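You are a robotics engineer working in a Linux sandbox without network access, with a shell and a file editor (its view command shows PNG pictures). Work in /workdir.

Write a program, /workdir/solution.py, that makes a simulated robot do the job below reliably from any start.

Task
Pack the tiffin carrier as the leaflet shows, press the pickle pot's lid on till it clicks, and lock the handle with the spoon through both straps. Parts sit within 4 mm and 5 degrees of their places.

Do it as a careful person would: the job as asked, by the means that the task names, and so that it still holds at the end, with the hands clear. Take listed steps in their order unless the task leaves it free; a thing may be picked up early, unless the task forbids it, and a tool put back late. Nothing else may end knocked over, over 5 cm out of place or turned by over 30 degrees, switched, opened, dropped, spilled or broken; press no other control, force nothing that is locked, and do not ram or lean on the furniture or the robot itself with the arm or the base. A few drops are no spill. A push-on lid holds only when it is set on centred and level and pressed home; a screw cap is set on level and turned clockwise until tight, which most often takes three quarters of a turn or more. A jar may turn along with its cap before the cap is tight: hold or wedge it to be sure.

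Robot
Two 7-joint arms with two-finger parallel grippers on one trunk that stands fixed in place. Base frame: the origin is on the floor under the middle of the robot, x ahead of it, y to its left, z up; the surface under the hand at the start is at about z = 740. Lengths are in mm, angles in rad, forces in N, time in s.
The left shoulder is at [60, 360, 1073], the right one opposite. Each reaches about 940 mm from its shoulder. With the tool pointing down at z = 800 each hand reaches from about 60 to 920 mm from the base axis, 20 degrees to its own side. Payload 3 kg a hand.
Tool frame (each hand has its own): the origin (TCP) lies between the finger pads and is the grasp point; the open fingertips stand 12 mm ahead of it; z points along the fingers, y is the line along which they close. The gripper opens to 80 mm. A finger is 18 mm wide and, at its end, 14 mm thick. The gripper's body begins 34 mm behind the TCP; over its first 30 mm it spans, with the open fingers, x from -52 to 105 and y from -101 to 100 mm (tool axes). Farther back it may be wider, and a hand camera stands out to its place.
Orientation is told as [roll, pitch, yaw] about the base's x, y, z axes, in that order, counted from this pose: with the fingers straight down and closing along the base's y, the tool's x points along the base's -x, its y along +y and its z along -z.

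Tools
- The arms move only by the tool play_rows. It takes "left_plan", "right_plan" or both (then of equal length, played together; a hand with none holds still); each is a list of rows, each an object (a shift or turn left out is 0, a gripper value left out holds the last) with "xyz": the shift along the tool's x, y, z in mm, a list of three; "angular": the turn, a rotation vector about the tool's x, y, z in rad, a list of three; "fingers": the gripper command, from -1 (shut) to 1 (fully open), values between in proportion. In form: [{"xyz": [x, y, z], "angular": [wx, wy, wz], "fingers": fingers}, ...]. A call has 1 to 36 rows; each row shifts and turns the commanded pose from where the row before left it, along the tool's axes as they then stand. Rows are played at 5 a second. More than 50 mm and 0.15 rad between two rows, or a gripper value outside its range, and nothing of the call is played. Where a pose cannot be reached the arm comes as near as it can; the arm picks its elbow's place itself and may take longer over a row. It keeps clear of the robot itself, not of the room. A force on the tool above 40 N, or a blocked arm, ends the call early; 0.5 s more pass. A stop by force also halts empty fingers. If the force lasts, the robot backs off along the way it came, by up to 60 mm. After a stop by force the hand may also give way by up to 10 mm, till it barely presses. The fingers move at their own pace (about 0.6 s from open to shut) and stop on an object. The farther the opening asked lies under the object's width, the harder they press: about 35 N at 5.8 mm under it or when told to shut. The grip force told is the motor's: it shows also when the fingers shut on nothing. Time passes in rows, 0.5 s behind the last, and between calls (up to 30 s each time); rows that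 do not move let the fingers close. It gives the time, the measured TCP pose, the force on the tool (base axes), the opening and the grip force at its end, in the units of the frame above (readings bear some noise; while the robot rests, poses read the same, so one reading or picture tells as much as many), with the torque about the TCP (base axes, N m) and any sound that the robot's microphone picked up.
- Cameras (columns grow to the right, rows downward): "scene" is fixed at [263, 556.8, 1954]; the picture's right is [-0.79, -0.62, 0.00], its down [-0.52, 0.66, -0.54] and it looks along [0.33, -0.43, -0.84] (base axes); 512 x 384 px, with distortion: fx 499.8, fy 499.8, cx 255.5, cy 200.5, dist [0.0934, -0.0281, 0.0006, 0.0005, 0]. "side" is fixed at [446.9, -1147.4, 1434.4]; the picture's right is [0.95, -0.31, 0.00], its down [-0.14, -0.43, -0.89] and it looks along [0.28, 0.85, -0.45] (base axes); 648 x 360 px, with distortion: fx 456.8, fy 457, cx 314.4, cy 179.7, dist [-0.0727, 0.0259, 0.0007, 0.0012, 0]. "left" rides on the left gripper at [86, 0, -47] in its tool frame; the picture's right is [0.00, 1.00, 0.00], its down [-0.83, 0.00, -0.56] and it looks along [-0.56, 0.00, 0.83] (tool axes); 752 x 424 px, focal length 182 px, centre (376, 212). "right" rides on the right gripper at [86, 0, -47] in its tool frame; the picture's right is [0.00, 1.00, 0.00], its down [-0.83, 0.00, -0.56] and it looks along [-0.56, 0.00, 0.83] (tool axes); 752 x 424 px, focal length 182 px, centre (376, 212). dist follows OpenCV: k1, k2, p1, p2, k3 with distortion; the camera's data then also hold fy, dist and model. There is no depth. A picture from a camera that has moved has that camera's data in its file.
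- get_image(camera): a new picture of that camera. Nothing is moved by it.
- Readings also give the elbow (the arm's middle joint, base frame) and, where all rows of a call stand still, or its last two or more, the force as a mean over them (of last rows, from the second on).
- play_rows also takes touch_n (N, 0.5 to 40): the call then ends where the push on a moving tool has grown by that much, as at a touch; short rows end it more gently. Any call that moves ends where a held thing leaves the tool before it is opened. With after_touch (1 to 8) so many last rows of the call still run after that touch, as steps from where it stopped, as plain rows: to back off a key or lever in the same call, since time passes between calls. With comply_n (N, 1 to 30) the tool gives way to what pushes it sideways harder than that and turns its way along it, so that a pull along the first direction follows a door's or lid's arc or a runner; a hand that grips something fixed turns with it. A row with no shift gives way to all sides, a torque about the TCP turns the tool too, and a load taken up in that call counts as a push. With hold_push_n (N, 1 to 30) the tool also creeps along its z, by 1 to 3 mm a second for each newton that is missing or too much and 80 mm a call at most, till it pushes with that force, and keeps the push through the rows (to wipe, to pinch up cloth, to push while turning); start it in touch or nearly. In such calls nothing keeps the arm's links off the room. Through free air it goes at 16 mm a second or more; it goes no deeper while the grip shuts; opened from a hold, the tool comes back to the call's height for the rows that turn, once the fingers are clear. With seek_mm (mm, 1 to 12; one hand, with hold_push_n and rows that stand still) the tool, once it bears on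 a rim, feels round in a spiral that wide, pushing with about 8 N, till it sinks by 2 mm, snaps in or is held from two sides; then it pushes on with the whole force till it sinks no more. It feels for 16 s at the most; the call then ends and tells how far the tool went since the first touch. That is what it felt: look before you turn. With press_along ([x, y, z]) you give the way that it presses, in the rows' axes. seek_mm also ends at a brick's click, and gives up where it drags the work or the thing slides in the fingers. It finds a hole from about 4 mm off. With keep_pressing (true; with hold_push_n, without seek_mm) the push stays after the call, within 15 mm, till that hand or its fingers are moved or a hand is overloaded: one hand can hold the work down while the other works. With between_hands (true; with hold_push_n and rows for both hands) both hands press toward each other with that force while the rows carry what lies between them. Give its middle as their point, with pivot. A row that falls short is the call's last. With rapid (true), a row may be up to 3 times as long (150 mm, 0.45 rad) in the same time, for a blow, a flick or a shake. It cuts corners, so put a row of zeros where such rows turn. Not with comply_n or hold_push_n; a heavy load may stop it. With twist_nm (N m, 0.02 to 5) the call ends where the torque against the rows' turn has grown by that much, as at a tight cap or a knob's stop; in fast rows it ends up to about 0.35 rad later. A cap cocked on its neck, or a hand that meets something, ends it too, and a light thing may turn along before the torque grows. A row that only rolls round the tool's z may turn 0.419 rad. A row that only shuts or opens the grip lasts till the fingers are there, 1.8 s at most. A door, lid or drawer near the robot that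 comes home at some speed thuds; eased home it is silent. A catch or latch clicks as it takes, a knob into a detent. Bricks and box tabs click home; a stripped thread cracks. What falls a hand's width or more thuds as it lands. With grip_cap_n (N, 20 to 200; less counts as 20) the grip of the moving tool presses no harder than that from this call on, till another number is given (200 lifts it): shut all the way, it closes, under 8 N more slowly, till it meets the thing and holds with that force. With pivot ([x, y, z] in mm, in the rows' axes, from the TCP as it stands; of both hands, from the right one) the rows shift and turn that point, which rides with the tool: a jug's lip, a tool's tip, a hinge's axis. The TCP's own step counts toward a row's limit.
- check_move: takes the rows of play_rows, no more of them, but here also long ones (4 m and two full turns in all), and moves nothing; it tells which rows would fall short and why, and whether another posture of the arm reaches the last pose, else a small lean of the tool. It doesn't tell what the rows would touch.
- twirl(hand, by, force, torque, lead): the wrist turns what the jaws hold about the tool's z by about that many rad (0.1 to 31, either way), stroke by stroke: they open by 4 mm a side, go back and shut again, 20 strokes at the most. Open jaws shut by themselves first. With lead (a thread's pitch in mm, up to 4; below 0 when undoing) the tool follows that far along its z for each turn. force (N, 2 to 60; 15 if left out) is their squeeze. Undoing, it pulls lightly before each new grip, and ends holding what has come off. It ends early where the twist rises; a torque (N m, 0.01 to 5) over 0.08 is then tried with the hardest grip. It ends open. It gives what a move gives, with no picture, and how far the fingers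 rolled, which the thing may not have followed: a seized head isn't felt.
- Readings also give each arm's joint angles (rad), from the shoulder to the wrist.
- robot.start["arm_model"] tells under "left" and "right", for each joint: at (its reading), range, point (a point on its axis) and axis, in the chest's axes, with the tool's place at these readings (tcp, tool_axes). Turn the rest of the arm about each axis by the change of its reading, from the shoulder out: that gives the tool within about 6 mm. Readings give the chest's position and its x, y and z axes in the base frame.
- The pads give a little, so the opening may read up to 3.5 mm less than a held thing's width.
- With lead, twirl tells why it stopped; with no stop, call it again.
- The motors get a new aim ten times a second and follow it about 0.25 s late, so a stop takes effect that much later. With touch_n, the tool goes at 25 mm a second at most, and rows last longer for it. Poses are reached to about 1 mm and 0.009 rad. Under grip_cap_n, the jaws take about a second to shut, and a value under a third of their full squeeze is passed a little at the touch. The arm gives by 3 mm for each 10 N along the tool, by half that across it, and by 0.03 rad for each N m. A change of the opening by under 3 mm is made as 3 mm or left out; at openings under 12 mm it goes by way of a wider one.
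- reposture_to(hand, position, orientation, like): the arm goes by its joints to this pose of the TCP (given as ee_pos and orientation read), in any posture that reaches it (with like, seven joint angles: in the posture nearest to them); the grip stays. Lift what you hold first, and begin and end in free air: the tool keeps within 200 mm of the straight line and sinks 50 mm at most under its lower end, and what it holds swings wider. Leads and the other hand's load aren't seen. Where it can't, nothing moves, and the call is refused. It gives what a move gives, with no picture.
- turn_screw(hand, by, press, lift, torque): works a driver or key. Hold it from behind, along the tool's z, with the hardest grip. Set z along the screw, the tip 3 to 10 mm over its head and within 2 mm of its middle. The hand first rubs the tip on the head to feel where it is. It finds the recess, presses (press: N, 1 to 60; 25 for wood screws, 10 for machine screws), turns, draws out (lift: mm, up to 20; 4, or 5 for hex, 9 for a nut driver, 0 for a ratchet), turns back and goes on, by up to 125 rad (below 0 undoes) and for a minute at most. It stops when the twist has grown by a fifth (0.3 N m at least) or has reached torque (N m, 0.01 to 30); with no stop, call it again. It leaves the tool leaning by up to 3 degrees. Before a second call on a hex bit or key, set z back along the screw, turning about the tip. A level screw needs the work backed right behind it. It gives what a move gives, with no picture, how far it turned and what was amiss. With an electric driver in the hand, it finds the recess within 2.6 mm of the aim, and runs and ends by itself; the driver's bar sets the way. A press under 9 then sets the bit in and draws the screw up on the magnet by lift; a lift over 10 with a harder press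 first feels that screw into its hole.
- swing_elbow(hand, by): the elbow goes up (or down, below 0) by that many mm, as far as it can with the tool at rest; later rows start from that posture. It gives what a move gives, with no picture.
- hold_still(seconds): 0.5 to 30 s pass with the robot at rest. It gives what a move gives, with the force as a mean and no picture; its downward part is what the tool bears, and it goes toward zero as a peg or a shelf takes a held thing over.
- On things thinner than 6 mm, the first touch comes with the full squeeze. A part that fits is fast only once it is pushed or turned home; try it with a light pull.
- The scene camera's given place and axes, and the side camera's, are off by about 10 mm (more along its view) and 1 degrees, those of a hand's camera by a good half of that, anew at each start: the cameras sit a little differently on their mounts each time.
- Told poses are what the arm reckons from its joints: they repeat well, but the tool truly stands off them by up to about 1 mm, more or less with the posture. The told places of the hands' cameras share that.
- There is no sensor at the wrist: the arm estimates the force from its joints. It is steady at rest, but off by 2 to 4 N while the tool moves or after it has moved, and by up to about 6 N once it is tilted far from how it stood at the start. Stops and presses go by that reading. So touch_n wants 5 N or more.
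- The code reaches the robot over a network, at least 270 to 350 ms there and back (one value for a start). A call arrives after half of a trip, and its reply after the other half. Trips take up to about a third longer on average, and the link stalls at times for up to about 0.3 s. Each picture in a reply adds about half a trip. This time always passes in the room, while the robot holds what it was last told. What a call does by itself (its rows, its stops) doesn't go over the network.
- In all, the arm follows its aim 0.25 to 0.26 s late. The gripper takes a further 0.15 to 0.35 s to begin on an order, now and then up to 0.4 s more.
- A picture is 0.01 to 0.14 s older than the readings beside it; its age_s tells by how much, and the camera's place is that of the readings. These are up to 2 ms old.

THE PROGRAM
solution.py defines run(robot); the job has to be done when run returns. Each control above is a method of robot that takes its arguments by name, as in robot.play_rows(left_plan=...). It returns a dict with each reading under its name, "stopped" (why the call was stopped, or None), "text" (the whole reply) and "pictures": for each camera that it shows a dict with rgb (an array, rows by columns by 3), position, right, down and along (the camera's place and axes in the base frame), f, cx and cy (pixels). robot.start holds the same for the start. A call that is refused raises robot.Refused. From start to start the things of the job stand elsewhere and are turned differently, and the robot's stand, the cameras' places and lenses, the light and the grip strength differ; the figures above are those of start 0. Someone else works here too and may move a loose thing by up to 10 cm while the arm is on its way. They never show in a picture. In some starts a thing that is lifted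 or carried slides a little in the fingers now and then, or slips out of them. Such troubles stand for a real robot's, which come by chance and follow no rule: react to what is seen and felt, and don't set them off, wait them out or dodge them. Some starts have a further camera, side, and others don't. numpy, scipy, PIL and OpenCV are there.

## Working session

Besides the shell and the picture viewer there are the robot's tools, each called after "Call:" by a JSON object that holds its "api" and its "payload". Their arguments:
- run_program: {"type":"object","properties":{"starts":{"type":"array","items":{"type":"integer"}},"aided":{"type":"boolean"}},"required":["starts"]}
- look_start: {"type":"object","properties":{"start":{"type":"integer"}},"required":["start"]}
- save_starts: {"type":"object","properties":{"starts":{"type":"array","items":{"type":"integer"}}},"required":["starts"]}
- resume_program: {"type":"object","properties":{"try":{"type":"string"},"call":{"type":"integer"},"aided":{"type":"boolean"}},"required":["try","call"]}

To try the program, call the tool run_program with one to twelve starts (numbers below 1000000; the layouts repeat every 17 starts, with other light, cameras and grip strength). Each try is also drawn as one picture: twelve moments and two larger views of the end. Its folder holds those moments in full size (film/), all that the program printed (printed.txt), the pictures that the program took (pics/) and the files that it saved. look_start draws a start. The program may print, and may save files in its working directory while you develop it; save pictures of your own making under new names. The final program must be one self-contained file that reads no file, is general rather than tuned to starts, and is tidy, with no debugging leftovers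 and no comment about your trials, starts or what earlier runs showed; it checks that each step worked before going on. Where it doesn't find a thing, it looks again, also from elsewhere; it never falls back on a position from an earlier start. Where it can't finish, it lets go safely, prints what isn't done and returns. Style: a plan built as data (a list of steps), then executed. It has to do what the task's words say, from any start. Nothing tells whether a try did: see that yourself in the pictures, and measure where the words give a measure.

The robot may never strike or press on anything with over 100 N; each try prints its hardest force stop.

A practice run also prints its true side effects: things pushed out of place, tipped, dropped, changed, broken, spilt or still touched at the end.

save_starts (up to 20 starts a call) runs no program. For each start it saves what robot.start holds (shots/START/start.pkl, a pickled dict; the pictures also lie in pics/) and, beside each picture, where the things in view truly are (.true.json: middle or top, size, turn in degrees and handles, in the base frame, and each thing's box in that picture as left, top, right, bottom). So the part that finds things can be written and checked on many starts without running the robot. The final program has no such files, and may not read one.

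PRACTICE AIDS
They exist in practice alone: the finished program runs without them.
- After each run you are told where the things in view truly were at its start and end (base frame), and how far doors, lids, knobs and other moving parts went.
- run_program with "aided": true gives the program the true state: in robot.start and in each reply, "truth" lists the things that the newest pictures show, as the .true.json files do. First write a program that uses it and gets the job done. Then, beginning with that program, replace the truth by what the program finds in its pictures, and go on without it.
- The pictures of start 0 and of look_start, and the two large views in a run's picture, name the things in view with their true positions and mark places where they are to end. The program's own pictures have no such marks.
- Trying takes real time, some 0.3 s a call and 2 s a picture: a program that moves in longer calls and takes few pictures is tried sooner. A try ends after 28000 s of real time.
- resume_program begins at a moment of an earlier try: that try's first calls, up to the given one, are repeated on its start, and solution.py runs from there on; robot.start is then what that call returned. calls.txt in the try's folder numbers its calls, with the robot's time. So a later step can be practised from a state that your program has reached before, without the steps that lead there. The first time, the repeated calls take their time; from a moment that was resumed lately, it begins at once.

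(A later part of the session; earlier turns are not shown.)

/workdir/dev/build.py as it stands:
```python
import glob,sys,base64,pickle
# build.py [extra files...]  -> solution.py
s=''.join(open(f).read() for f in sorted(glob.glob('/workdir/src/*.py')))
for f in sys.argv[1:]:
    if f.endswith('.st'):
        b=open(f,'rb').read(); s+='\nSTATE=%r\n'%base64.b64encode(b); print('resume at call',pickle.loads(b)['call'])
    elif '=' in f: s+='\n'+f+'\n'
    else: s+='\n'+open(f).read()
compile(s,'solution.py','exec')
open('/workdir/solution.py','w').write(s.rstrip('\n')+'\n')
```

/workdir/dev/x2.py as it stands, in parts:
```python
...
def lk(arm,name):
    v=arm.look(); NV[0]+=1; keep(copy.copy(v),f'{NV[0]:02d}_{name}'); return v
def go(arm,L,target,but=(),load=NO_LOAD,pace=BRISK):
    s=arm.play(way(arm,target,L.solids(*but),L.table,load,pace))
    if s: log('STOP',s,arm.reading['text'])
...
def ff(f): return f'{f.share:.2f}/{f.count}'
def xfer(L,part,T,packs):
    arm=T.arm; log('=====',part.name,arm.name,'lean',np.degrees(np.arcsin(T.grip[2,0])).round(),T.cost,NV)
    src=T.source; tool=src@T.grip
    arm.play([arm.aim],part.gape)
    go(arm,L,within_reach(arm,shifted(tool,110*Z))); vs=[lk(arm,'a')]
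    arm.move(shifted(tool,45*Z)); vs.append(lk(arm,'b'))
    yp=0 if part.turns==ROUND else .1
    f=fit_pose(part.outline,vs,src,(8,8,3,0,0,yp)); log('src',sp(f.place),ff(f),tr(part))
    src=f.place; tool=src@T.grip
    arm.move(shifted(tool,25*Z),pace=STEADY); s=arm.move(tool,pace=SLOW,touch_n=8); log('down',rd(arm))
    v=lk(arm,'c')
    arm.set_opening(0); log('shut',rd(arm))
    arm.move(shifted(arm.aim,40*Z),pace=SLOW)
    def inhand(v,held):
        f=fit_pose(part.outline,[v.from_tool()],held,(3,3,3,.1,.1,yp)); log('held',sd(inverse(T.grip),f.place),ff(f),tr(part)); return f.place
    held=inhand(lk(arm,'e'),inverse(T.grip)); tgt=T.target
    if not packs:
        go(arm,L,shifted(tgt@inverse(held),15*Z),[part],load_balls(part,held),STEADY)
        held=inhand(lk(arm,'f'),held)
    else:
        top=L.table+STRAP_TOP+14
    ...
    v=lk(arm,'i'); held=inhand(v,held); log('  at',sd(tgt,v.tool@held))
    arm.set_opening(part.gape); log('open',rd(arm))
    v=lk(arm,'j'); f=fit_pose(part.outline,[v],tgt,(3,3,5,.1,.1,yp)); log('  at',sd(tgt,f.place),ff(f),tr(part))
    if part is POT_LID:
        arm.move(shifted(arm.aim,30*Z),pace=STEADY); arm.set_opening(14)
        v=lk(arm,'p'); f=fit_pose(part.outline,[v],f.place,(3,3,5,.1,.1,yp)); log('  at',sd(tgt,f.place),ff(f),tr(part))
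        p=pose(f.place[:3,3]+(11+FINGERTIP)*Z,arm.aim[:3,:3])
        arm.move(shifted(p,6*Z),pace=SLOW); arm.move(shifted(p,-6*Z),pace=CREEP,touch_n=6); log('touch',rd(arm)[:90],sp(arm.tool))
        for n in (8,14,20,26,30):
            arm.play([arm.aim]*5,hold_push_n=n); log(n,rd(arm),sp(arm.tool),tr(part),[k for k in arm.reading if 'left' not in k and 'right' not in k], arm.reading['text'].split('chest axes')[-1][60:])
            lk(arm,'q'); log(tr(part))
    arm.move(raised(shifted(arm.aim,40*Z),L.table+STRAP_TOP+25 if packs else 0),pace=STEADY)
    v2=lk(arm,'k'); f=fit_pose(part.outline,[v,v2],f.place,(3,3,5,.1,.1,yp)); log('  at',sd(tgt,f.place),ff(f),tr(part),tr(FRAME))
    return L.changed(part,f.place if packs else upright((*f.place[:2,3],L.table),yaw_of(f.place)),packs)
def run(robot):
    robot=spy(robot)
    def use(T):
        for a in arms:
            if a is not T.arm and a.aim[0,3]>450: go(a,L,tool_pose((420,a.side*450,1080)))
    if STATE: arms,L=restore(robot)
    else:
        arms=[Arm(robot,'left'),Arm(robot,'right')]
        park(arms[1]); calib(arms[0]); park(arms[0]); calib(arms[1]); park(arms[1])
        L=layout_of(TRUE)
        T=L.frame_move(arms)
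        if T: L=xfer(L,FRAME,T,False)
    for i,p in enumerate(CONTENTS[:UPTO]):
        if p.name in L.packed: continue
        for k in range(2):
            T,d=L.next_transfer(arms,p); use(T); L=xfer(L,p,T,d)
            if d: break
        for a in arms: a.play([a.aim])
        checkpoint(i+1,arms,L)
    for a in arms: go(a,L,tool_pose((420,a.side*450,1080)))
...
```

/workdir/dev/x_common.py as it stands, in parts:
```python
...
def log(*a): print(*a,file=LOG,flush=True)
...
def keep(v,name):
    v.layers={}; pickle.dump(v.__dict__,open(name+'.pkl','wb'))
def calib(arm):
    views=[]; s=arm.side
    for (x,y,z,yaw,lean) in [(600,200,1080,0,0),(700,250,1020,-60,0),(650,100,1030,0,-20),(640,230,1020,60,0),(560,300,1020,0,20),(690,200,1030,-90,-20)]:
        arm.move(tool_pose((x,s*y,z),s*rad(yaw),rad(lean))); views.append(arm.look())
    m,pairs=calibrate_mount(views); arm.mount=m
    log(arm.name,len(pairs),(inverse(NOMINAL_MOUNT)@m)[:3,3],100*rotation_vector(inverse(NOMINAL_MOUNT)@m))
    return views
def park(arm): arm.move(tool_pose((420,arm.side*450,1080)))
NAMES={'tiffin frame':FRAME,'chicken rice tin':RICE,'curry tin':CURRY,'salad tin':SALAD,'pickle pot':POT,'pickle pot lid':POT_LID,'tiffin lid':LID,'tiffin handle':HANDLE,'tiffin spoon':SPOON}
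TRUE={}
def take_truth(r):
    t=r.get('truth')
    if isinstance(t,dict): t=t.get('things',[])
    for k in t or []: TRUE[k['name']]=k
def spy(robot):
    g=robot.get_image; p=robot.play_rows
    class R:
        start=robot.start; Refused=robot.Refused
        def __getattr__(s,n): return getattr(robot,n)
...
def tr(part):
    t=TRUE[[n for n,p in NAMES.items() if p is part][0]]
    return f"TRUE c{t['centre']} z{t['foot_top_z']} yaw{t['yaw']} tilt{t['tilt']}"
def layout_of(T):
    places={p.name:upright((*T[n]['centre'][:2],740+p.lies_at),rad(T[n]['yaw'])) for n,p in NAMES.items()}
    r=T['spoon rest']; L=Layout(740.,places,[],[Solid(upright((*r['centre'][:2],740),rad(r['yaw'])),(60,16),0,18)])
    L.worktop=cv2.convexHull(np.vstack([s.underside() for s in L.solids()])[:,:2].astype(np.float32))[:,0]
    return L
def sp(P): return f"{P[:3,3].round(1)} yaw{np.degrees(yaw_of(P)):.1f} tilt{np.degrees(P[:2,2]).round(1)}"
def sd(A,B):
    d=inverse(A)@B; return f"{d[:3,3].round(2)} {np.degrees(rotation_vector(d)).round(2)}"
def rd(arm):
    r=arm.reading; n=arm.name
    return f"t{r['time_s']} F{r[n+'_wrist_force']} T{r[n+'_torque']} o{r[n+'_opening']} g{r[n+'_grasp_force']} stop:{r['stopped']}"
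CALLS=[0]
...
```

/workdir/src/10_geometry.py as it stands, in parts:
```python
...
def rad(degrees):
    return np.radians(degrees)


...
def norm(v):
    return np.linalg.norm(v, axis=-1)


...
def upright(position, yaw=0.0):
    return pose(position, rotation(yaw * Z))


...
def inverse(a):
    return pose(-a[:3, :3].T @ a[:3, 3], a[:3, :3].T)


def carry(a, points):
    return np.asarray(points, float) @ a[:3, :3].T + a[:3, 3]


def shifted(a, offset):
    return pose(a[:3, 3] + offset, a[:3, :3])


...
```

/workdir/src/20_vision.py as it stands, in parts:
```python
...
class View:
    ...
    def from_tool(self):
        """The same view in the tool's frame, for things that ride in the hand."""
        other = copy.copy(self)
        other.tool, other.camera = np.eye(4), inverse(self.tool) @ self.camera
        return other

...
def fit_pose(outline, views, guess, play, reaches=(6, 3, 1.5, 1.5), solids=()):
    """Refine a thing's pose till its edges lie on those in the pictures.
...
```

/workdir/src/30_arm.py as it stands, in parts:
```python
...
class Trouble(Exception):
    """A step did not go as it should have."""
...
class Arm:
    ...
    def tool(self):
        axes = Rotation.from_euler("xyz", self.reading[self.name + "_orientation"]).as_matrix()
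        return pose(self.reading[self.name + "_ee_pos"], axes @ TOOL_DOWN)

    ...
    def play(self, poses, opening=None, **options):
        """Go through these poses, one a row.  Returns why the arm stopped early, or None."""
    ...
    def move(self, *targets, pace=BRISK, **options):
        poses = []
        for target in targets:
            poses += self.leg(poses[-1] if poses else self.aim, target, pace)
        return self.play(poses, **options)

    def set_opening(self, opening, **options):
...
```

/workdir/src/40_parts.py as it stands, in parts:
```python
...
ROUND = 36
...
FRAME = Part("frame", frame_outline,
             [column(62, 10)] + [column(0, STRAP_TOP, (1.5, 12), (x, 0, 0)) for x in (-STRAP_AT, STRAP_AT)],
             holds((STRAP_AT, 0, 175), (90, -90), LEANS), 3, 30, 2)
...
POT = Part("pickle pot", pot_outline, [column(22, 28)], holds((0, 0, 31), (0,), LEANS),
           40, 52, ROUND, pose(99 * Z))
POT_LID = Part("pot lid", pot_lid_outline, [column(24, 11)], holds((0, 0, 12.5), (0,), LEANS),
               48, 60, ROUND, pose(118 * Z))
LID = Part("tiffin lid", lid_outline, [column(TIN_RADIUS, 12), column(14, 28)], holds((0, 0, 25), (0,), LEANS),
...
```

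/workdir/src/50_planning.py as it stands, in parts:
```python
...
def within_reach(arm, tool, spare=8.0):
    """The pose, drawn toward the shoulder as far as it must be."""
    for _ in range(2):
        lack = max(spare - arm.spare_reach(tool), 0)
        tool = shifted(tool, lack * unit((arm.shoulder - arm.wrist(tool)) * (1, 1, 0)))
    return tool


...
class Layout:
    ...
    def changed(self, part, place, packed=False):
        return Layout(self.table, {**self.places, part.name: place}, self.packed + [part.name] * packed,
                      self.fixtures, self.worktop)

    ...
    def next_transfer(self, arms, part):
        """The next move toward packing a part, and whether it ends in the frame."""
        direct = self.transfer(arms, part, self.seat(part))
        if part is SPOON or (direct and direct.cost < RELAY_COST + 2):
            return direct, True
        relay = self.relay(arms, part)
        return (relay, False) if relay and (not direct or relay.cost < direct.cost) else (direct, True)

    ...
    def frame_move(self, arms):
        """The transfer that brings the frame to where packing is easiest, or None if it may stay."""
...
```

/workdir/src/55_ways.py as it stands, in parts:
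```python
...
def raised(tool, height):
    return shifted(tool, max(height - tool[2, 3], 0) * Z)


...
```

View /workdir/view/a.png

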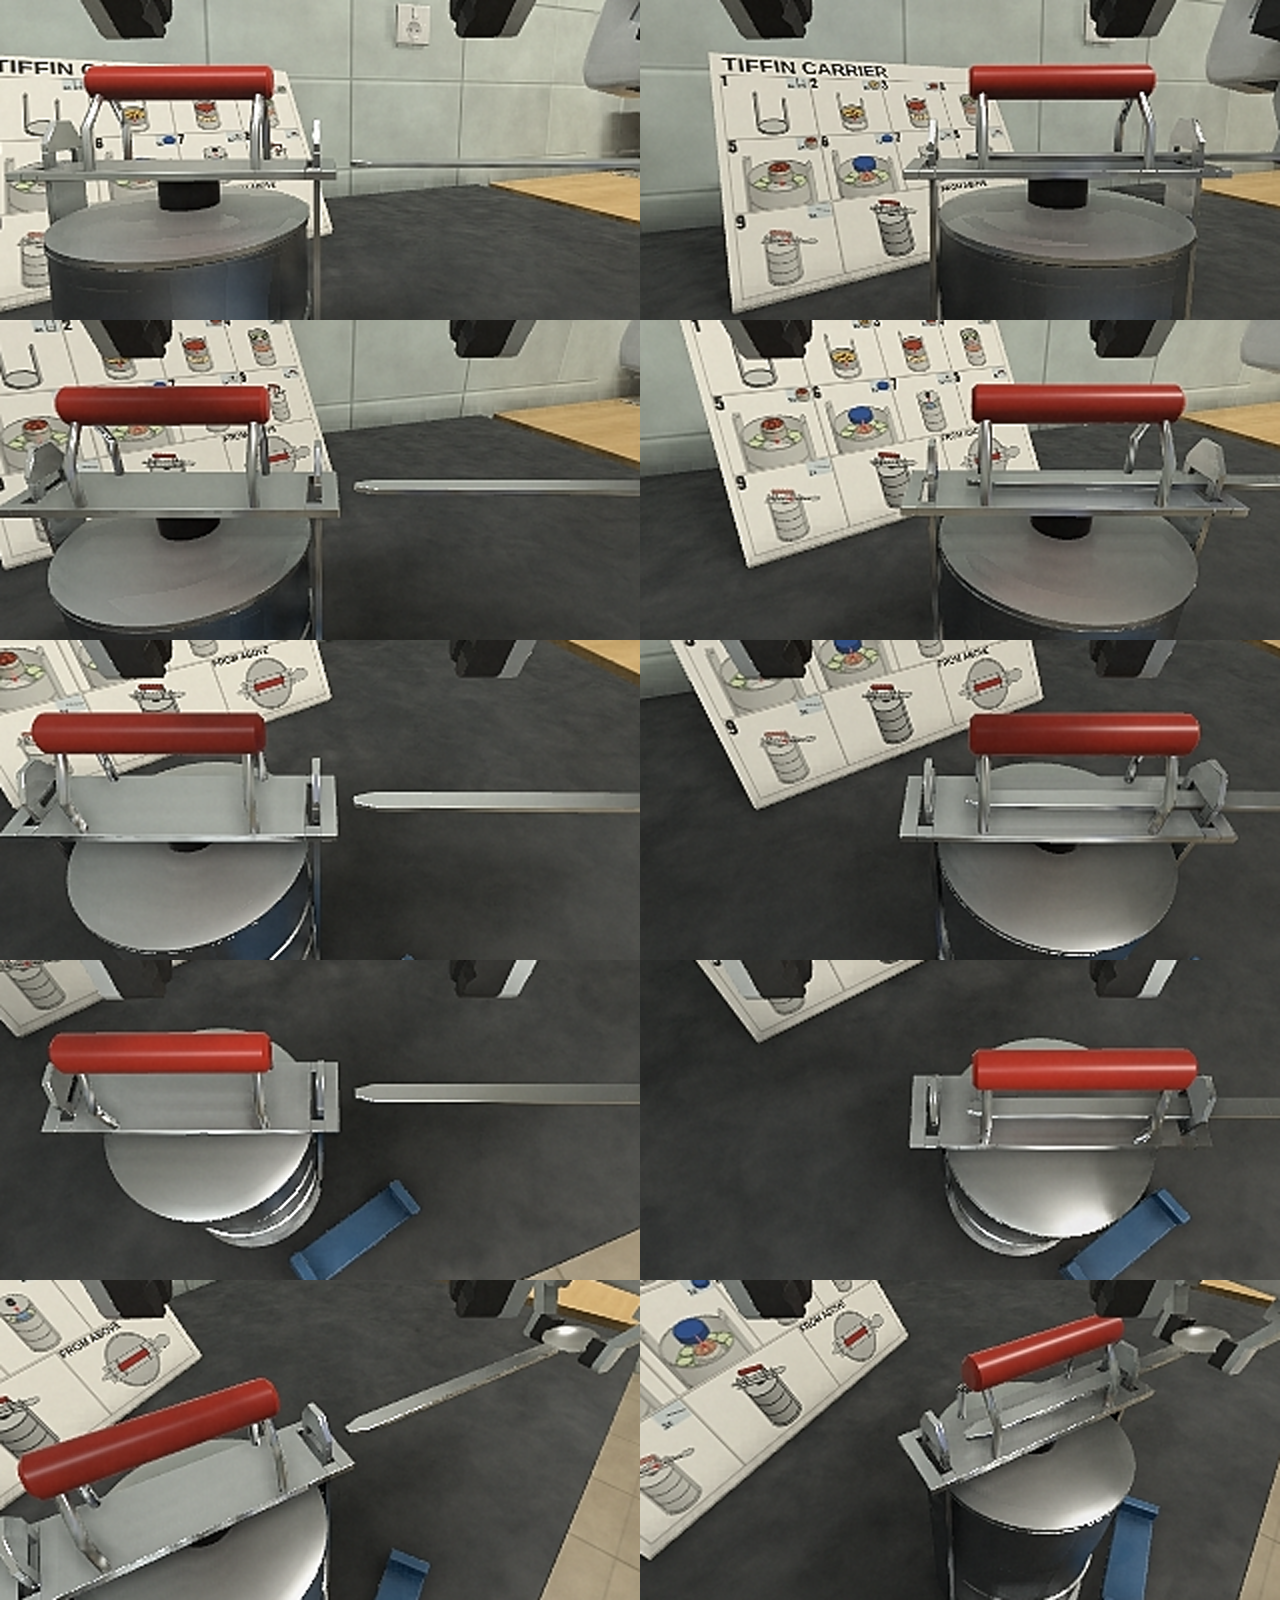

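```bash
cd /workdir && sed -i 's/40, 52, ROUND, pose(99 \* Z))/40, 52, ROUND, pose(106 * Z))/; s/48, 60, ROUND, pose(118 \* Z))/48, 60, ROUND, pose(126.5 * Z))/' src/40_parts.py && python3 - <<'EOF'
s=open('/workdir/dev/x_common.py').read()
s=s.replace("    for k in t or []: TRUE[k['name']]=k\n","""    for k in t or []:
        o=TRUE.get(k['name'])
        if o and norm(np.subtract(o['centre'],k['centre']))>6 and k['name']!=CARRIED[0]: log('   MOVED',CALLS[0],k['name'],o['centre'],k['centre'],o['yaw'],k['yaw'],k['tilt'])
        TRUE[k['name']]=k
""")
s+="CARRIED=[None]\n"
open('/workdir/dev/x_common.py','w').write(s)
s=open('/workdir/dev/x2.py').read()
s=s.replace("""    src=T.source; tool=src@T.grip
    arm.play([arm.aim],part.gape)
    go(arm,L,within_reach(arm,shifted(tool,110*Z))); vs=[lk(arm,'a')]
""","""    src=T.source; tool=src@T.grip
    arm.play([arm.aim],part.gape); CARRIED[0]=None; nm=[n for n,p in NAMES.items() if p is part][0]
    go(arm,L,within_reach(arm,shifted(tool,110*Z))); vs=[lk(arm,'a')]
    if norm(TRUE[nm]['centre'][:2]-src[:2,3])>8: raise Trouble('moved')
""").replace("    yp=0 if part.turns==ROUND else .1\n","    yp=0 if part.turns==ROUND else .1\n    if norm(TRUE[nm]['centre'][:2]-src[:2,3])>8: raise Trouble('moved')\n")
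s=s.replace("    arm.set_opening(0); log('shut',rd(arm))\n","    arm.set_opening(0); log('shut',rd(arm)); CARRIED[0]=nm\n")
s=s.replace("""log('held',sd(inverse(T.grip),f.place),ff(f),tr(part)); return f.place""","""log('held',sd(inverse(T.grip),f.place),ff(f),tr(part),'o',arm.opening)
        if norm(carry(v.tool@inverse(T.grip),(0,0,TRUE[nm]['size'][2]/2))-TRUE[nm]['centre'])>15: arm.play([arm.aim]*5); lk(arm,'lost'); log(tr(part)); raise Trouble('lost')
        return f.place""")
s=s.replace("f=fit_pose(part.outline,[v.from_tool()],held,(3,3,3,.1,.1,yp))","f=fit_pose(part.outline,[v.from_tool()],inverse(T.grip),(1.5,1.5,1.5,.03,.03,yp/3))")
s=s.replace("for n in (8,14,20,26,30):","for n in (8,11,14,17,20,23,26,30):").replace("""log(n,rd(arm),sp(arm.tool),tr(part),[k for k in arm.reading if 'left' not in k and 'right' not in k], arm.reading['text'].split('chest axes')[-1][60:])
            lk(arm,'q'); log(tr(part))""","""log('PRESS',n,rd(arm),tr(part))""")
s=s.replace("""        for k in range(2):
            T,d=L.next_transfer(arms,p); use(T); L=xfer(L,p,T,d)
""","""        for k in range(4):
            T,d=L.next_transfer(arms,p); use(T)
            try: L=xfer(L,p,T,d)
            except Trouble as e:
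                log('TROUBLE',e); t=TRUE[[n for n,q in NAMES.items() if q is p][0]]; a=T.arm
                a.move(raised(a.aim,1000)); 
                if t['tilt']>3 or t['foot_top_z'][0]>742: return
                L=L.changed(p,upright((*t['centre'][:2],740),rad(t['yaw']))); continue
""").replace("        if T: L=xfer(L,FRAME,T,False)\n","""        for k in range(3):
            try:
                if T: use(T); L=xfer(L,FRAME,T,False)
                break
            except Trouble as e:
                log('TROUBLE',e); T.arm.move(raised(T.arm.aim,1050)); L=layout_of(TRUE); T=L.frame_move(arms)
""")
s=s.replace("park(arms[1]); calib(arms[0]); park(arms[0]); calib(arms[1]); park(arms[1])","park(arms[1]); A=calib(arms[0]); park(arms[0]); A+=calib(arms[1]); park(arms[1]); [keep(copy.copy(v),f'survey{i:02d}') for i,v in enumerate(A)]")
open('/workdir/dev/x2.py','w').write(s)
EOF
python3 dev/build.py dev/x_common.py dev/x2.py
```

```text
(no output)
```

Call:
{"api": "run_program", "payload": {"starts": [1,2,3,4,5,6,7,8], "aided": true}}

```text
start 1: the program ran to its end; ended at 463 s after 272 calls; force stops 0; side effects: none; picture: runs/014_start1/film.png
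truly, at the start (base frame, mm): tiffin frame middle [814.0, 30.0, 837.0], turned 44.0 degrees; chicken rice tin middle [664.0, 269.0, 766.0], turned -92.0 degrees; curry tin middle [808.0, -133.0, 766.0], turned 179.0 degrees; salad tin middle [825.0, 257.0, 766.0], turned -179.0 degrees; pickle pot middle [683.0, 490.0, 754.0], turned -124.0 degrees; tiffin lid middle [612.0, -159.0, 754.0], turned -90.0 degrees; tiffin handle middle [720.0, -372.0, 765.0], turned -80.0 degrees; tiffin spoon middle [605.0, 94.0, 759.0], turned -110.0 degrees; pickle pot lid middle [589.0, 429.0, 746.0], turned -44.0 degrees; spoon rest middle [605.0, 94.0, 749.0], turned -110.0 degrees
truly, at the end (base frame, mm): tiffin frame middle [724.0, 84.0, 837.0], turned 71.0 degrees; chicken rice tin middle [725.0, 83.0, 770.0], turned 151.0 degrees; curry tin middle [726.0, 83.0, 816.0], turned -151.0 degrees; salad tin middle [726.0, 85.0, 862.0], turned 140.0 degrees; pickle pot middle [725.0, 85.0, 860.0], turned 150.0 degrees; tiffin lid middle [726.0, 84.0, 896.0], turned -120.0 degrees; tiffin handle middle [725.0, 85.0, 935.0], turned -110.0 degrees; tiffin spoon middle [605.0, 94.0, 759.0], turned -110.0 degrees; pickle pot lid middle [725.0, 85.0, 872.0], turned -120.0 degrees

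start 2: the program ran to its end; ended at 136 s after 66 calls; force stops 1, the hardest at 40 N; side effects: none; picture: runs/014_start2/film.png
truly, at the start (base frame, mm): tiffin frame middle [802.0, -85.0, 837.0], turned -75.0 degrees; chicken rice tin middle [676.0, 281.0, 766.0], turned -172.0 degrees; curry tin middle [804.0, -370.0, 766.0], turned -65.0 degrees; salad tin middle [737.0, 71.0, 766.0], turned 177.0 degrees; pickle pot middle [791.0, 230.0, 754.0], turned 23.0 degrees; tiffin lid middle [627.0, -173.0, 754.0], turned -108.0 degrees; tiffin handle middle [619.0, -311.0, 765.0], turned 11.0 degrees; tiffin spoon middle [596.0, 22.0, 759.0], turned -101.0 degrees; pickle pot lid middle [630.0, 420.0, 746.0], turned -74.0 degrees; spoon rest middle [596.0, 22.0, 749.0], turned -101.0 degrees
truly, at the end (base frame, mm): tiffin frame middle [768.0, -188.0, 837.0], turned -110.0 degrees; chicken rice tin middle [617.0, 258.0, 766.0], turned 117.0 degrees; curry tin middle [804.0, -370.0, 766.0], turned -65.0 degrees; salad tin middle [737.0, 71.0, 766.0], turned 177.0 degrees; pickle pot middle [791.0, 230.0, 754.0], turned 23.0 degrees; tiffin lid middle [627.0, -173.0, 754.0], turned -108.0 degrees; tiffin handle middle [619.0, -311.0, 765.0], turned 11.0 degrees; tiffin spoon middle [596.0, 22.0, 759.0], turned -101.0 degrees; pickle pot lid middle [630.0, 420.0, 746.0], turned -74.0 degrees; spoon rest middle [596.0, 22.0, 749.0], turned -101.0 degrees; leaflet middle [1077.0, 103.0, 873.0], turned -99.0 degrees

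start 3: the program ran to its end; ended at 499 s after 295 calls; force stops 0; side effects: none; picture: runs/014_start3/film.png
truly, at the start (base frame, mm): tiffin frame middle [751.0, 225.0, 837.0], turned -89.0 degrees; chicken rice tin middle [653.0, 412.0, 766.0], turned -87.0 degrees; curry tin middle [839.0, 6.0, 766.0], turned -26.0 degrees; salad tin middle [808.0, 396.0, 766.0], turned 25.0 degrees; pickle pot middle [665.0, 519.0, 754.0], turned -1.0 degrees; tiffin lid middle [614.0, -17.0, 754.0], turned -80.0 degrees; tiffin handle middle [760.0, -194.0, 765.0], turned 125.0 degrees; tiffin spoon middle [609.0, 189.0, 759.0], turned -106.0 degrees; pickle pot lid middle [750.0, 573.0, 746.0], turned -47.0 degrees; spoon rest middle [609.0, 189.0, 749.0], turned -106.0 degrees
truly, at the end (base frame, mm): tiffin frame middle [725.0, 215.0, 837.0], turned -111.0 degrees; chicken rice tin middle [726.0, 215.0, 770.0], turned -41.0 degrees; curry tin middle [727.0, 214.0, 816.0], turned -170.0 degrees; salad tin middle [724.0, 214.0, 862.0], turned -61.0 degrees; pickle pot middle [724.0, 213.0, 860.0], turned 9.0 degrees; tiffin lid middle [725.0, 213.0, 896.0], turned -21.0 degrees; tiffin handle middle [725.0, 214.0, 935.0], turned 69.0 degrees; tiffin spoon middle [609.0, 189.0, 759.0], turned -106.0 degrees; pickle pot lid middle [724.0, 213.0, 872.0], turned -30.0 degrees

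start 4: the program ran to its end; ended at 450 s after 272 calls; force stops 0; side effects: none; picture: runs/014_start4/film.png
truly, at the start (base frame, mm): tiffin frame middle [772.0, 64.0, 837.0], turned -90.0 degrees; chicken rice tin middle [642.0, 296.0, 766.0], turned 104.0 degrees; curry tin middle [791.0, -137.0, 766.0], turned -91.0 degrees; salad tin middle [848.0, 328.0, 766.0], turned -77.0 degrees; pickle pot middle [846.0, 468.0, 754.0], turned -64.0 degrees; tiffin lid middle [627.0, -119.0, 754.0], turned -166.0 degrees; tiffin handle middle [659.0, -332.0, 765.0], turned -72.0 degrees; tiffin spoon middle [585.0, 98.0, 759.0], turned -76.0 degrees; pickle pot lid middle [743.0, 465.0, 746.0], turned 8.0 degrees; spoon rest middle [585.0, 98.0, 749.0], turned -76.0 degrees
truly, at the end (base frame, mm): tiffin frame middle [677.0, 154.0, 837.0], turned -90.0 degrees; chicken rice tin middle [678.0, 153.0, 770.0], turned 70.0 degrees; curry tin middle [679.0, 153.0, 816.0], turned -20.0 degrees; salad tin middle [678.0, 154.0, 862.0], turned -171.0 degrees; pickle pot middle [679.0, 154.0, 860.0], turned -130.0 degrees; tiffin lid middle [678.0, 153.0, 896.0], turned -180.0 degrees; tiffin handle middle [678.0, 153.0, 935.0], turned -90.0 degrees; tiffin spoon middle [585.0, 98.0, 759.0], turned -76.0 degrees; pickle pot lid middle [679.0, 154.0, 872.0], turned -49.0 degrees

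start 5: the program ran to its end; ended at 338 s after 203 calls; force stops 0; side effects: none; picture: runs/014_start5/film.png
truly, at the start (base frame, mm): tiffin frame middle [775.0, -163.0, 837.0], turned -8.0 degrees; chicken rice tin middle [652.0, 23.0, 766.0], turned -63.0 degrees; curry tin middle [843.0, -380.0, 766.0], turned 13.0 degrees; salad tin middle [825.0, 30.0, 766.0], turned 60.0 degrees; pickle pot middle [604.0, 157.0, 754.0], turned -136.0 degrees; tiffin lid middle [670.0, -385.0, 754.0], turned -12.0 degrees; tiffin handle middle [648.0, -578.0, 765.0], turned 160.0 degrees; tiffin spoon middle [655.0, -192.0, 759.0], turned -87.0 degrees; pickle pot lid middle [685.0, 263.0, 746.0], turned 37.0 degrees; spoon rest middle [655.0, -192.0, 749.0], turned -87.0 degrees
truly, at the end (base frame, mm):

start 6: the program ran to its end; ended at 467 s after 278 calls; force stops 0; side effects: none; picture: runs/014_start6/film.png
truly, at the start (base frame, mm): tiffin frame middle [813.0, 85.0, 837.0], turned -96.0 degrees; chicken rice tin middle [581.0, 283.0, 766.0], turned -84.0 degrees; curry tin middle [831.0, -162.0, 766.0], turned -132.0 degrees; salad tin middle [840.0, 252.0, 766.0], turned -111.0 degrees; pickle pot middle [691.0, 276.0, 754.0], turned 40.0 degrees; tiffin lid middle [636.0, -197.0, 754.0], turned -78.0 degrees; tiffin handle middle [656.0, -354.0, 765.0], turned -78.0 degrees; tiffin spoon middle [627.0, 18.0, 759.0], turned -116.0 degrees; pickle pot lid middle [734.0, 414.0, 746.0], turned 4.0 degrees; spoon rest middle [627.0, 18.0, 749.0], turned -116.0 degrees
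truly, at the end (base frame, mm): tiffin frame middle [766.0, 196.0, 802.0], turned -147.0 degrees; chicken rice tin middle [764.0, 133.0, 800.0], turned -178.0 degrees; curry tin middle [761.0, 179.0, 800.0], turned -176.0 degrees; salad tin middle [765.0, 264.0, 769.0], turned -166.0 degrees; pickle pot middle [766.0, 264.0, 767.0], turned -9.0 degrees; tiffin lid middle [706.0, 21.0, 762.0], turned -40.0 degrees; tiffin handle middle [821.0, -49.0, 758.0], turned -98.0 degrees; tiffin spoon middle [626.0, 18.0, 759.0], turned -115.0 degrees; pickle pot lid middle [753.0, 27.0, 746.0], turned -69.0 degrees

start 7: the program ran to its end; ended at 498 s after 280 calls; force stops 0; side effects: none; picture: runs/014_start7/film.png
truly, at the start (base frame, mm): tiffin frame middle [730.0, 1.0, 837.0], turned -57.0 degrees; chicken rice tin middle [658.0, 214.0, 766.0], turned -37.0 degrees; curry tin middle [790.0, -207.0, 766.0], turned 178.0 degrees; salad tin middle [919.0, 189.0, 766.0], turned -147.0 degrees; pickle pot middle [846.0, 370.0, 754.0], turned 6.0 degrees; tiffin lid middle [653.0, -184.0, 754.0], turned 3.0 degrees; tiffin handle middle [639.0, -367.0, 765.0], turned 53.0 degrees; tiffin spoon middle [584.0, -2.0, 759.0], turned -79.0 degrees; pickle pot lid middle [709.0, 347.0, 746.0], turned 91.0 degrees; spoon rest middle [584.0, -2.0, 749.0], turned -79.0 degrees; leaflet middle [1010.0, -138.0, 873.0], turned -101.0 degrees
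truly, at the end (base frame, mm): tiffin frame middle [676.0, 35.0, 837.0], turned -70.0 degrees; chicken rice tin middle [676.0, 35.0, 770.0], turned -69.0 degrees; curry tin middle [676.0, 35.0, 816.0], turned -91.0 degrees; salad tin middle [676.0, 35.0, 862.0], turned 110.0 degrees; pickle pot middle [676.0, 36.0, 860.0], turned -30.0 degrees; tiffin lid middle [677.0, 35.0, 896.0], turned 60.0 degrees; tiffin handle middle [678.0, 36.0, 935.0], turned 110.0 degrees; tiffin spoon middle [584.0, -2.0, 759.0], turned -79.0 degrees; pickle pot lid middle [676.0, 36.0, 872.0], turned 60.0 degrees

start 8: the program ran to its end; ended at 470 s after 295 calls; force stops 0; side effects: none; picture: runs/014_start8/film.png
truly, at the start (base frame, mm): tiffin frame middle [809.0, 120.0, 837.0], turned -46.0 degrees; chicken rice tin middle [626.0, 280.0, 766.0], turned 94.0 degrees; curry tin middle [907.0, -106.0, 766.0], turned -104.0 degrees; salad tin middle [952.0, 286.0, 766.0], turned -91.0 degrees; pickle pot middle [776.0, 446.0, 754.0], turned 22.0 degrees; tiffin lid middle [670.0, -316.0, 754.0], turned 147.0 degrees; tiffin handle middle [815.0, -334.0, 765.0], turned -65.0 degrees; tiffin spoon middle [669.0, -93.0, 759.0], turned -93.0 degrees; pickle pot lid middle [679.0, 439.0, 746.0], turned -140.0 degrees; spoon rest middle [669.0, -93.0, 749.0], turned -93.0 degrees
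truly, at the end (base frame, mm): tiffin frame middle [648.0, 84.0, 837.0], turned -110.0 degrees; chicken rice tin middle [647.0, 85.0, 770.0], turned 1.0 degrees; curry tin middle [646.0, 86.0, 816.0], turned -29.0 degrees; salad tin middle [646.0, 86.0, 862.0], turned -83.0 degrees; pickle pot middle [645.0, 87.0, 860.0], turned -51.0 degrees; tiffin lid middle [646.0, 86.0, 896.0], turned 166.0 degrees; tiffin handle middle [647.0, 86.0, 935.0], turned 70.0 degrees; tiffin spoon middle [669.0, -93.0, 759.0], turned -93.0 degrees; pickle pot lid middle [645.0, 87.0, 872.0], turned 139.0 degrees
```

```bash
cd /workdir; for d in runs/014_*; do echo "## $d"; grep -E "MOVED|TROUBLE|EXTRA|STOP" $d/log.txt | cut -c1-150; grep -B1 -A1 snap $d/log.txt | cut -c1-70; done
```

```text
## runs/014_start1
   EXTRA 202 ['heard: snap'] {'heard': 'snap'}
PRESS 11 t353.8 F[-1.5, 0.7, 10.3] T[-0.06, -0.07, 0.11] o13.6 g0.2 st
   EXTRA 202 ['heard: snap'] {'heard': 'snap'}
PRESS 14 t355.6 F[-2.9, 1.3, 13.7] T[0.0, -0.03, 0.15] o13.6 g0.0 stop
## runs/014_start2
   EXTRA 60 ['stops so far: 1, the hardest at 40 N'] {'stops so far': '1, the hardest at 40 N'}
   EXTRA 61 ['stops so far: 1, the hardest at 40 N'] {'stops so far': '1, the hardest at 40 N'}
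   EXTRA 62 ['stops so far: 1, the hardest at 40 N'] {'stops so far': '1, the hardest at 40 N'}
   EXTRA 64 ['stops so far: 1, the hardest at 40 N'] {'stops so far': '1, the hardest at 40 N'}
TROUBLE lost
   EXTRA 66 ['stops so far: 1, the hardest at 40 N'] {'stops so far': '1, the hardest at 40 N'}
## runs/014_start3
   EXTRA 202 ['heard: snap'] {'heard': 'snap'}
PRESS 14 t355.5 F[-1.1, 2.2, 14.0] T[-0.14, 0.05, 0.03] o13.6 g0.1 sto
   EXTRA 202 ['heard: snap'] {'heard': 'snap'}
PRESS 17 t357.4 F[-2.0, 0.9, 16.4] T[0.02, 0.03, 0.05] o13.6 g0.0 stop
## runs/014_start4
   EXTRA 203 ['heard: snap'] {'heard': 'snap'}
PRESS 14 t346.1 F[-2.4, -0.2, 13.8] T[-0.06, 0.1, -0.02] o13.9 g0.1 st
   EXTRA 203 ['heard: snap'] {'heard': 'snap'}
PRESS 17 t347.9 F[-3.7, 0.5, 16.1] T[-0.06, 0.13, -0.04] o13.9 g0.1 st
## runs/014_start5
STOP stopped in row 8 (right hand): the held thing left the tool; the commanded pose is now the measured one time_s: 175.8
TROUBLE lost
   MOVED 145 tiffin frame [735.0, -91.0, 837.0] [728.0, -99.0, 838.0] -71.0 -61.0 0
   MOVED 145 chicken rice tin [734.0, -92.0, 770.0] [727.0, -100.0, 770.0] 11.0 21.0 0
   MOVED 145 curry tin [735.0, -92.0, 816.0] [728.0, -100.0, 816.0] 70.0 80.0 0
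   MOVED 171 salad tin [737.0, -97.0, 934.0] [732.0, -99.0, 873.0] 91.0 94.0 39
   EXTRA 199 ['heard: thud'] {'heard': 'thud'}
STOP stopped in row 10 (left hand): the held thing left the tool; the commanded pose is now the measured one time_s: 333.2
TROUBLE lost
## runs/014_start6
   MOVED 84 curry tin [831.0, -162.0, 766.0] [855.0, -213.0, 766.0] -132.0 -134.0 0
TROUBLE moved
   MOVED 168 salad tin [746.0, 37.0, 935.0] [753.0, 34.0, 934.0] -179.0 -170.0 22
   MOVED 176 tiffin frame [744.0, 35.0, 837.0] [767.0, 196.0, 802.0] -110.0 -153.0 90
   MOVED 176 chicken rice tin [744.0, 35.0, 770.0] [764.0, 133.0, 800.0] -180.0 -178.0 89
   MOVED 176 curry tin [744.0, 36.0, 816.0] [761.0, 179.0, 800.0] -129.0 -177.0 89
   MOVED 176 salad tin [753.0, 34.0, 934.0] [764.0, 269.0, 769.0] -170.0 -165.0 0
   MOVED 176 pickle pot [751.0, 32.0, 937.0] [766.0, 268.0, 767.0] -10.0 -7.0 0
   EXTRA 197 ['heard: thud'] {'heard': 'thud'}
   EXTRA 241 ['heard: thud'] {'heard': 'thud'}
   MOVED 241 pickle pot lid [747.0, 25.0, 746.0] [753.0, 25.0, 748.0] -71.0 -67.0 6
   MOVED 270 tiffin lid [725.0, 32.0, 764.0] [706.0, 21.0, 762.0] -31.0 -40.0 9
## runs/014_start7
   MOVED 31 tiffin frame [730.0, 1.0, 837.0] [763.0, -46.0, 837.0] -57.0 -58.0 0
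   MOVED 32 tiffin frame [763.0, -46.0, 837.0] [768.0, -53.0, 837.0] -58.0 -58.0 0
TROUBLE moved
   EXTRA 210 ['heard: snap'] {'heard': 'snap'}
PRESS 11 t393.2 F[-2.7, 1.2, 10.2] T[0.07, -0.02, 0.01] o14.2 g0.0 sto
   EXTRA 210 ['heard: snap'] {'heard': 'snap'}
PRESS 14 t395.1 F[-2.9, 2.3, 13.5] T[0.05, 0.06, 0.02] o14.2 g0.0 stop
## runs/014_start8
   EXTRA 227 ['heard: snap'] {'heard': 'snap'}
PRESS 17 t370.8 F[-1.3, 1.6, 16.8] T[0.06, 0.22, 0.12] o14.3 g0.0 stop
   EXTRA 227 ['heard: snap'] {'heard': 'snap'}
PRESS 20 t372.6 F[-1.2, 1.5, 18.6] T[-0.01, 0.21, 0.16] o14.3 g0.1 sto
```

```bash
cd /workdir; echo "### 2"; sed -n '/===== rice/,$p' runs/014_start2/log.txt | grep -v "stops so far" | cut -c1-200; echo "### 6"; sed -n '/===== salad/,/CHECKPOINT 3/p' runs/014_start6/log.txt | cut -c1-200
```

```text
### 2
===== rice tin left lean 0.0 12.674262933947613 [9]
src [675.8 279.5 739.9] yaw168.0 tilt[0. 0.] 0.90/304 TRUE c[676.0, 281.0, 766.0] z[740.0, 792.0] yaw-172.0 tilt0
down t126.3 F[0.1, -3.1, 0.9] T[0.3, 0.1, 0.04] o25.9 g0.0 stop:None
shut t129.2 F[-0.4, 0.0, 0.3] T[0.02, -0.06, 0.05] o4.1 g1.2 stop:None
held [ 0.08 -0.25  0.12] [-0.12  0.18  0.  ] 0.08/10 TRUE c[674.0, 271.0, 780.0] z[732.0, 828.0] yaw-172.0 tilt18 o 6.7
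TRUE c[674.0, 271.0, 780.0] z[732.0, 828.0] yaw-172.0 tilt18
TROUBLE lost
### 6
===== salad tin left lean 0.0 0.24732281372341242 [33]
src [840.4 250.2 739.9] yaw139.0 tilt[0. 0.] 0.94/317 TRUE c[840.0, 252.0, 766.0] z[740.0, 792.0] yaw-111.0 tilt0
down t233.2 F[-0.1, 1.8, 1.1] T[-0.15, 0.11, -0.03] o25.9 g0.1 stop:None
shut t236.4 F[-0.3, 2.2, 1.3] T[0.04, 0.0, 0.05] o4.0 g38.0 stop:None
held [ 0.24  0.9  -0.99] [ 0.48 -0.02 -0.  ] 0.84/107 TRUE c[839.0, 251.0, 805.0] z[777.0, 832.0] yaw-111.0 tilt1 o 4.0
held [ 0.46  0.98 -0.97] [ 0.52 -0.16  0.  ] 0.78/100 TRUE c[768.0, 100.0, 1005.0] z[979.0, 1031.0] yaw-180.0 tilt0 o 4.0
base [744.9  34.7 791. ] yaw80.1 tilt[-0.1 -0. ] 0.98/50 TRUE c[744.0, 36.0, 816.0] z[790.0, 842.0] yaw-129.0 tilt0
held [ 0.39  0.95 -1.  ] [ 0.53 -0.11 -0.  ] 0.84/108 TRUE c[743.0, 35.0, 975.0] z[949.0, 1001.0] yaw180.0 tilt0 o 4.0
base [744.6  34.1 789.8] yaw80.1 tilt[-0.1 -0. ] 0.83/123 TRUE c[744.0, 36.0, 816.0] z[790.0, 842.0] yaw-129.0 tilt0
desc t248.7 F[0.1, 1.0, -1.0] T[-0.04, 0.24, 0.0] o4.0 g37.5 stop:None
held [ 0.37  0.93 -1.02] [ 0.53 -0.1   0.  ] 0.84/107 TRUE c[745.0, 36.0, 965.0] z[939.0, 991.0] yaw180.0 tilt0 o 4.0
near t251.3 F[0.8, 0.1, -2.2] T[0.05, 0.33, 0.11] o4.0 g37.5 stop:stopped in row 5 (left hand): the force on the tool changed by as much as was asked; the commanded pose now lies on the row's line, as
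held [ 2.71  0.88 -0.63] [ 0.57 -3.22 -0.01] 0.82/103 TRUE c[745.0, 37.0, 954.0] z[923.0, 984.0] yaw180.0 tilt3 o 4.0
touch t253.9 F[0.3, 0.6, -1.8] T[-0.01, 0.22, 0.08] o4.0 g38.2 stop:stopped in row 6 (left hand)
held [ 2.81  0.83 -0.62] [ 0.56 -3.35 -0.01] 0.83/104 TRUE c[745.0, 37.0, 952.0] z[921.0, 982.0] yaw-180.0 tilt3 o 4.0
  at [ 2.56 -1.34 89.6 ] [-0.49 -3.43  0.18]
open t257.2 F[0.3, 1.5, -0.2] T[-0.19, 0.07, 0.04] o25.9 g0.1 stop:None
  at [-3.03 -0.04  2.8 ] [ 0.34  2.75 -0.06] 0.18/32 TRUE c[746.0, 36.0, 935.0] z[884.0, 986.0] yaw-180.0 tilt21
  at [-4.39 -0.24  3.01] [ 0.2   4.2  -0.06] 0.21/75 TRUE c[746.0, 36.0, 935.0] z[884.0, 986.0] yaw-180.0 tilt21 TRUE c[744.0, 34.0, 837.0] z[740.0, 935.0] yaw-110.0 tilt0
CHECKPOINT 3 145
```

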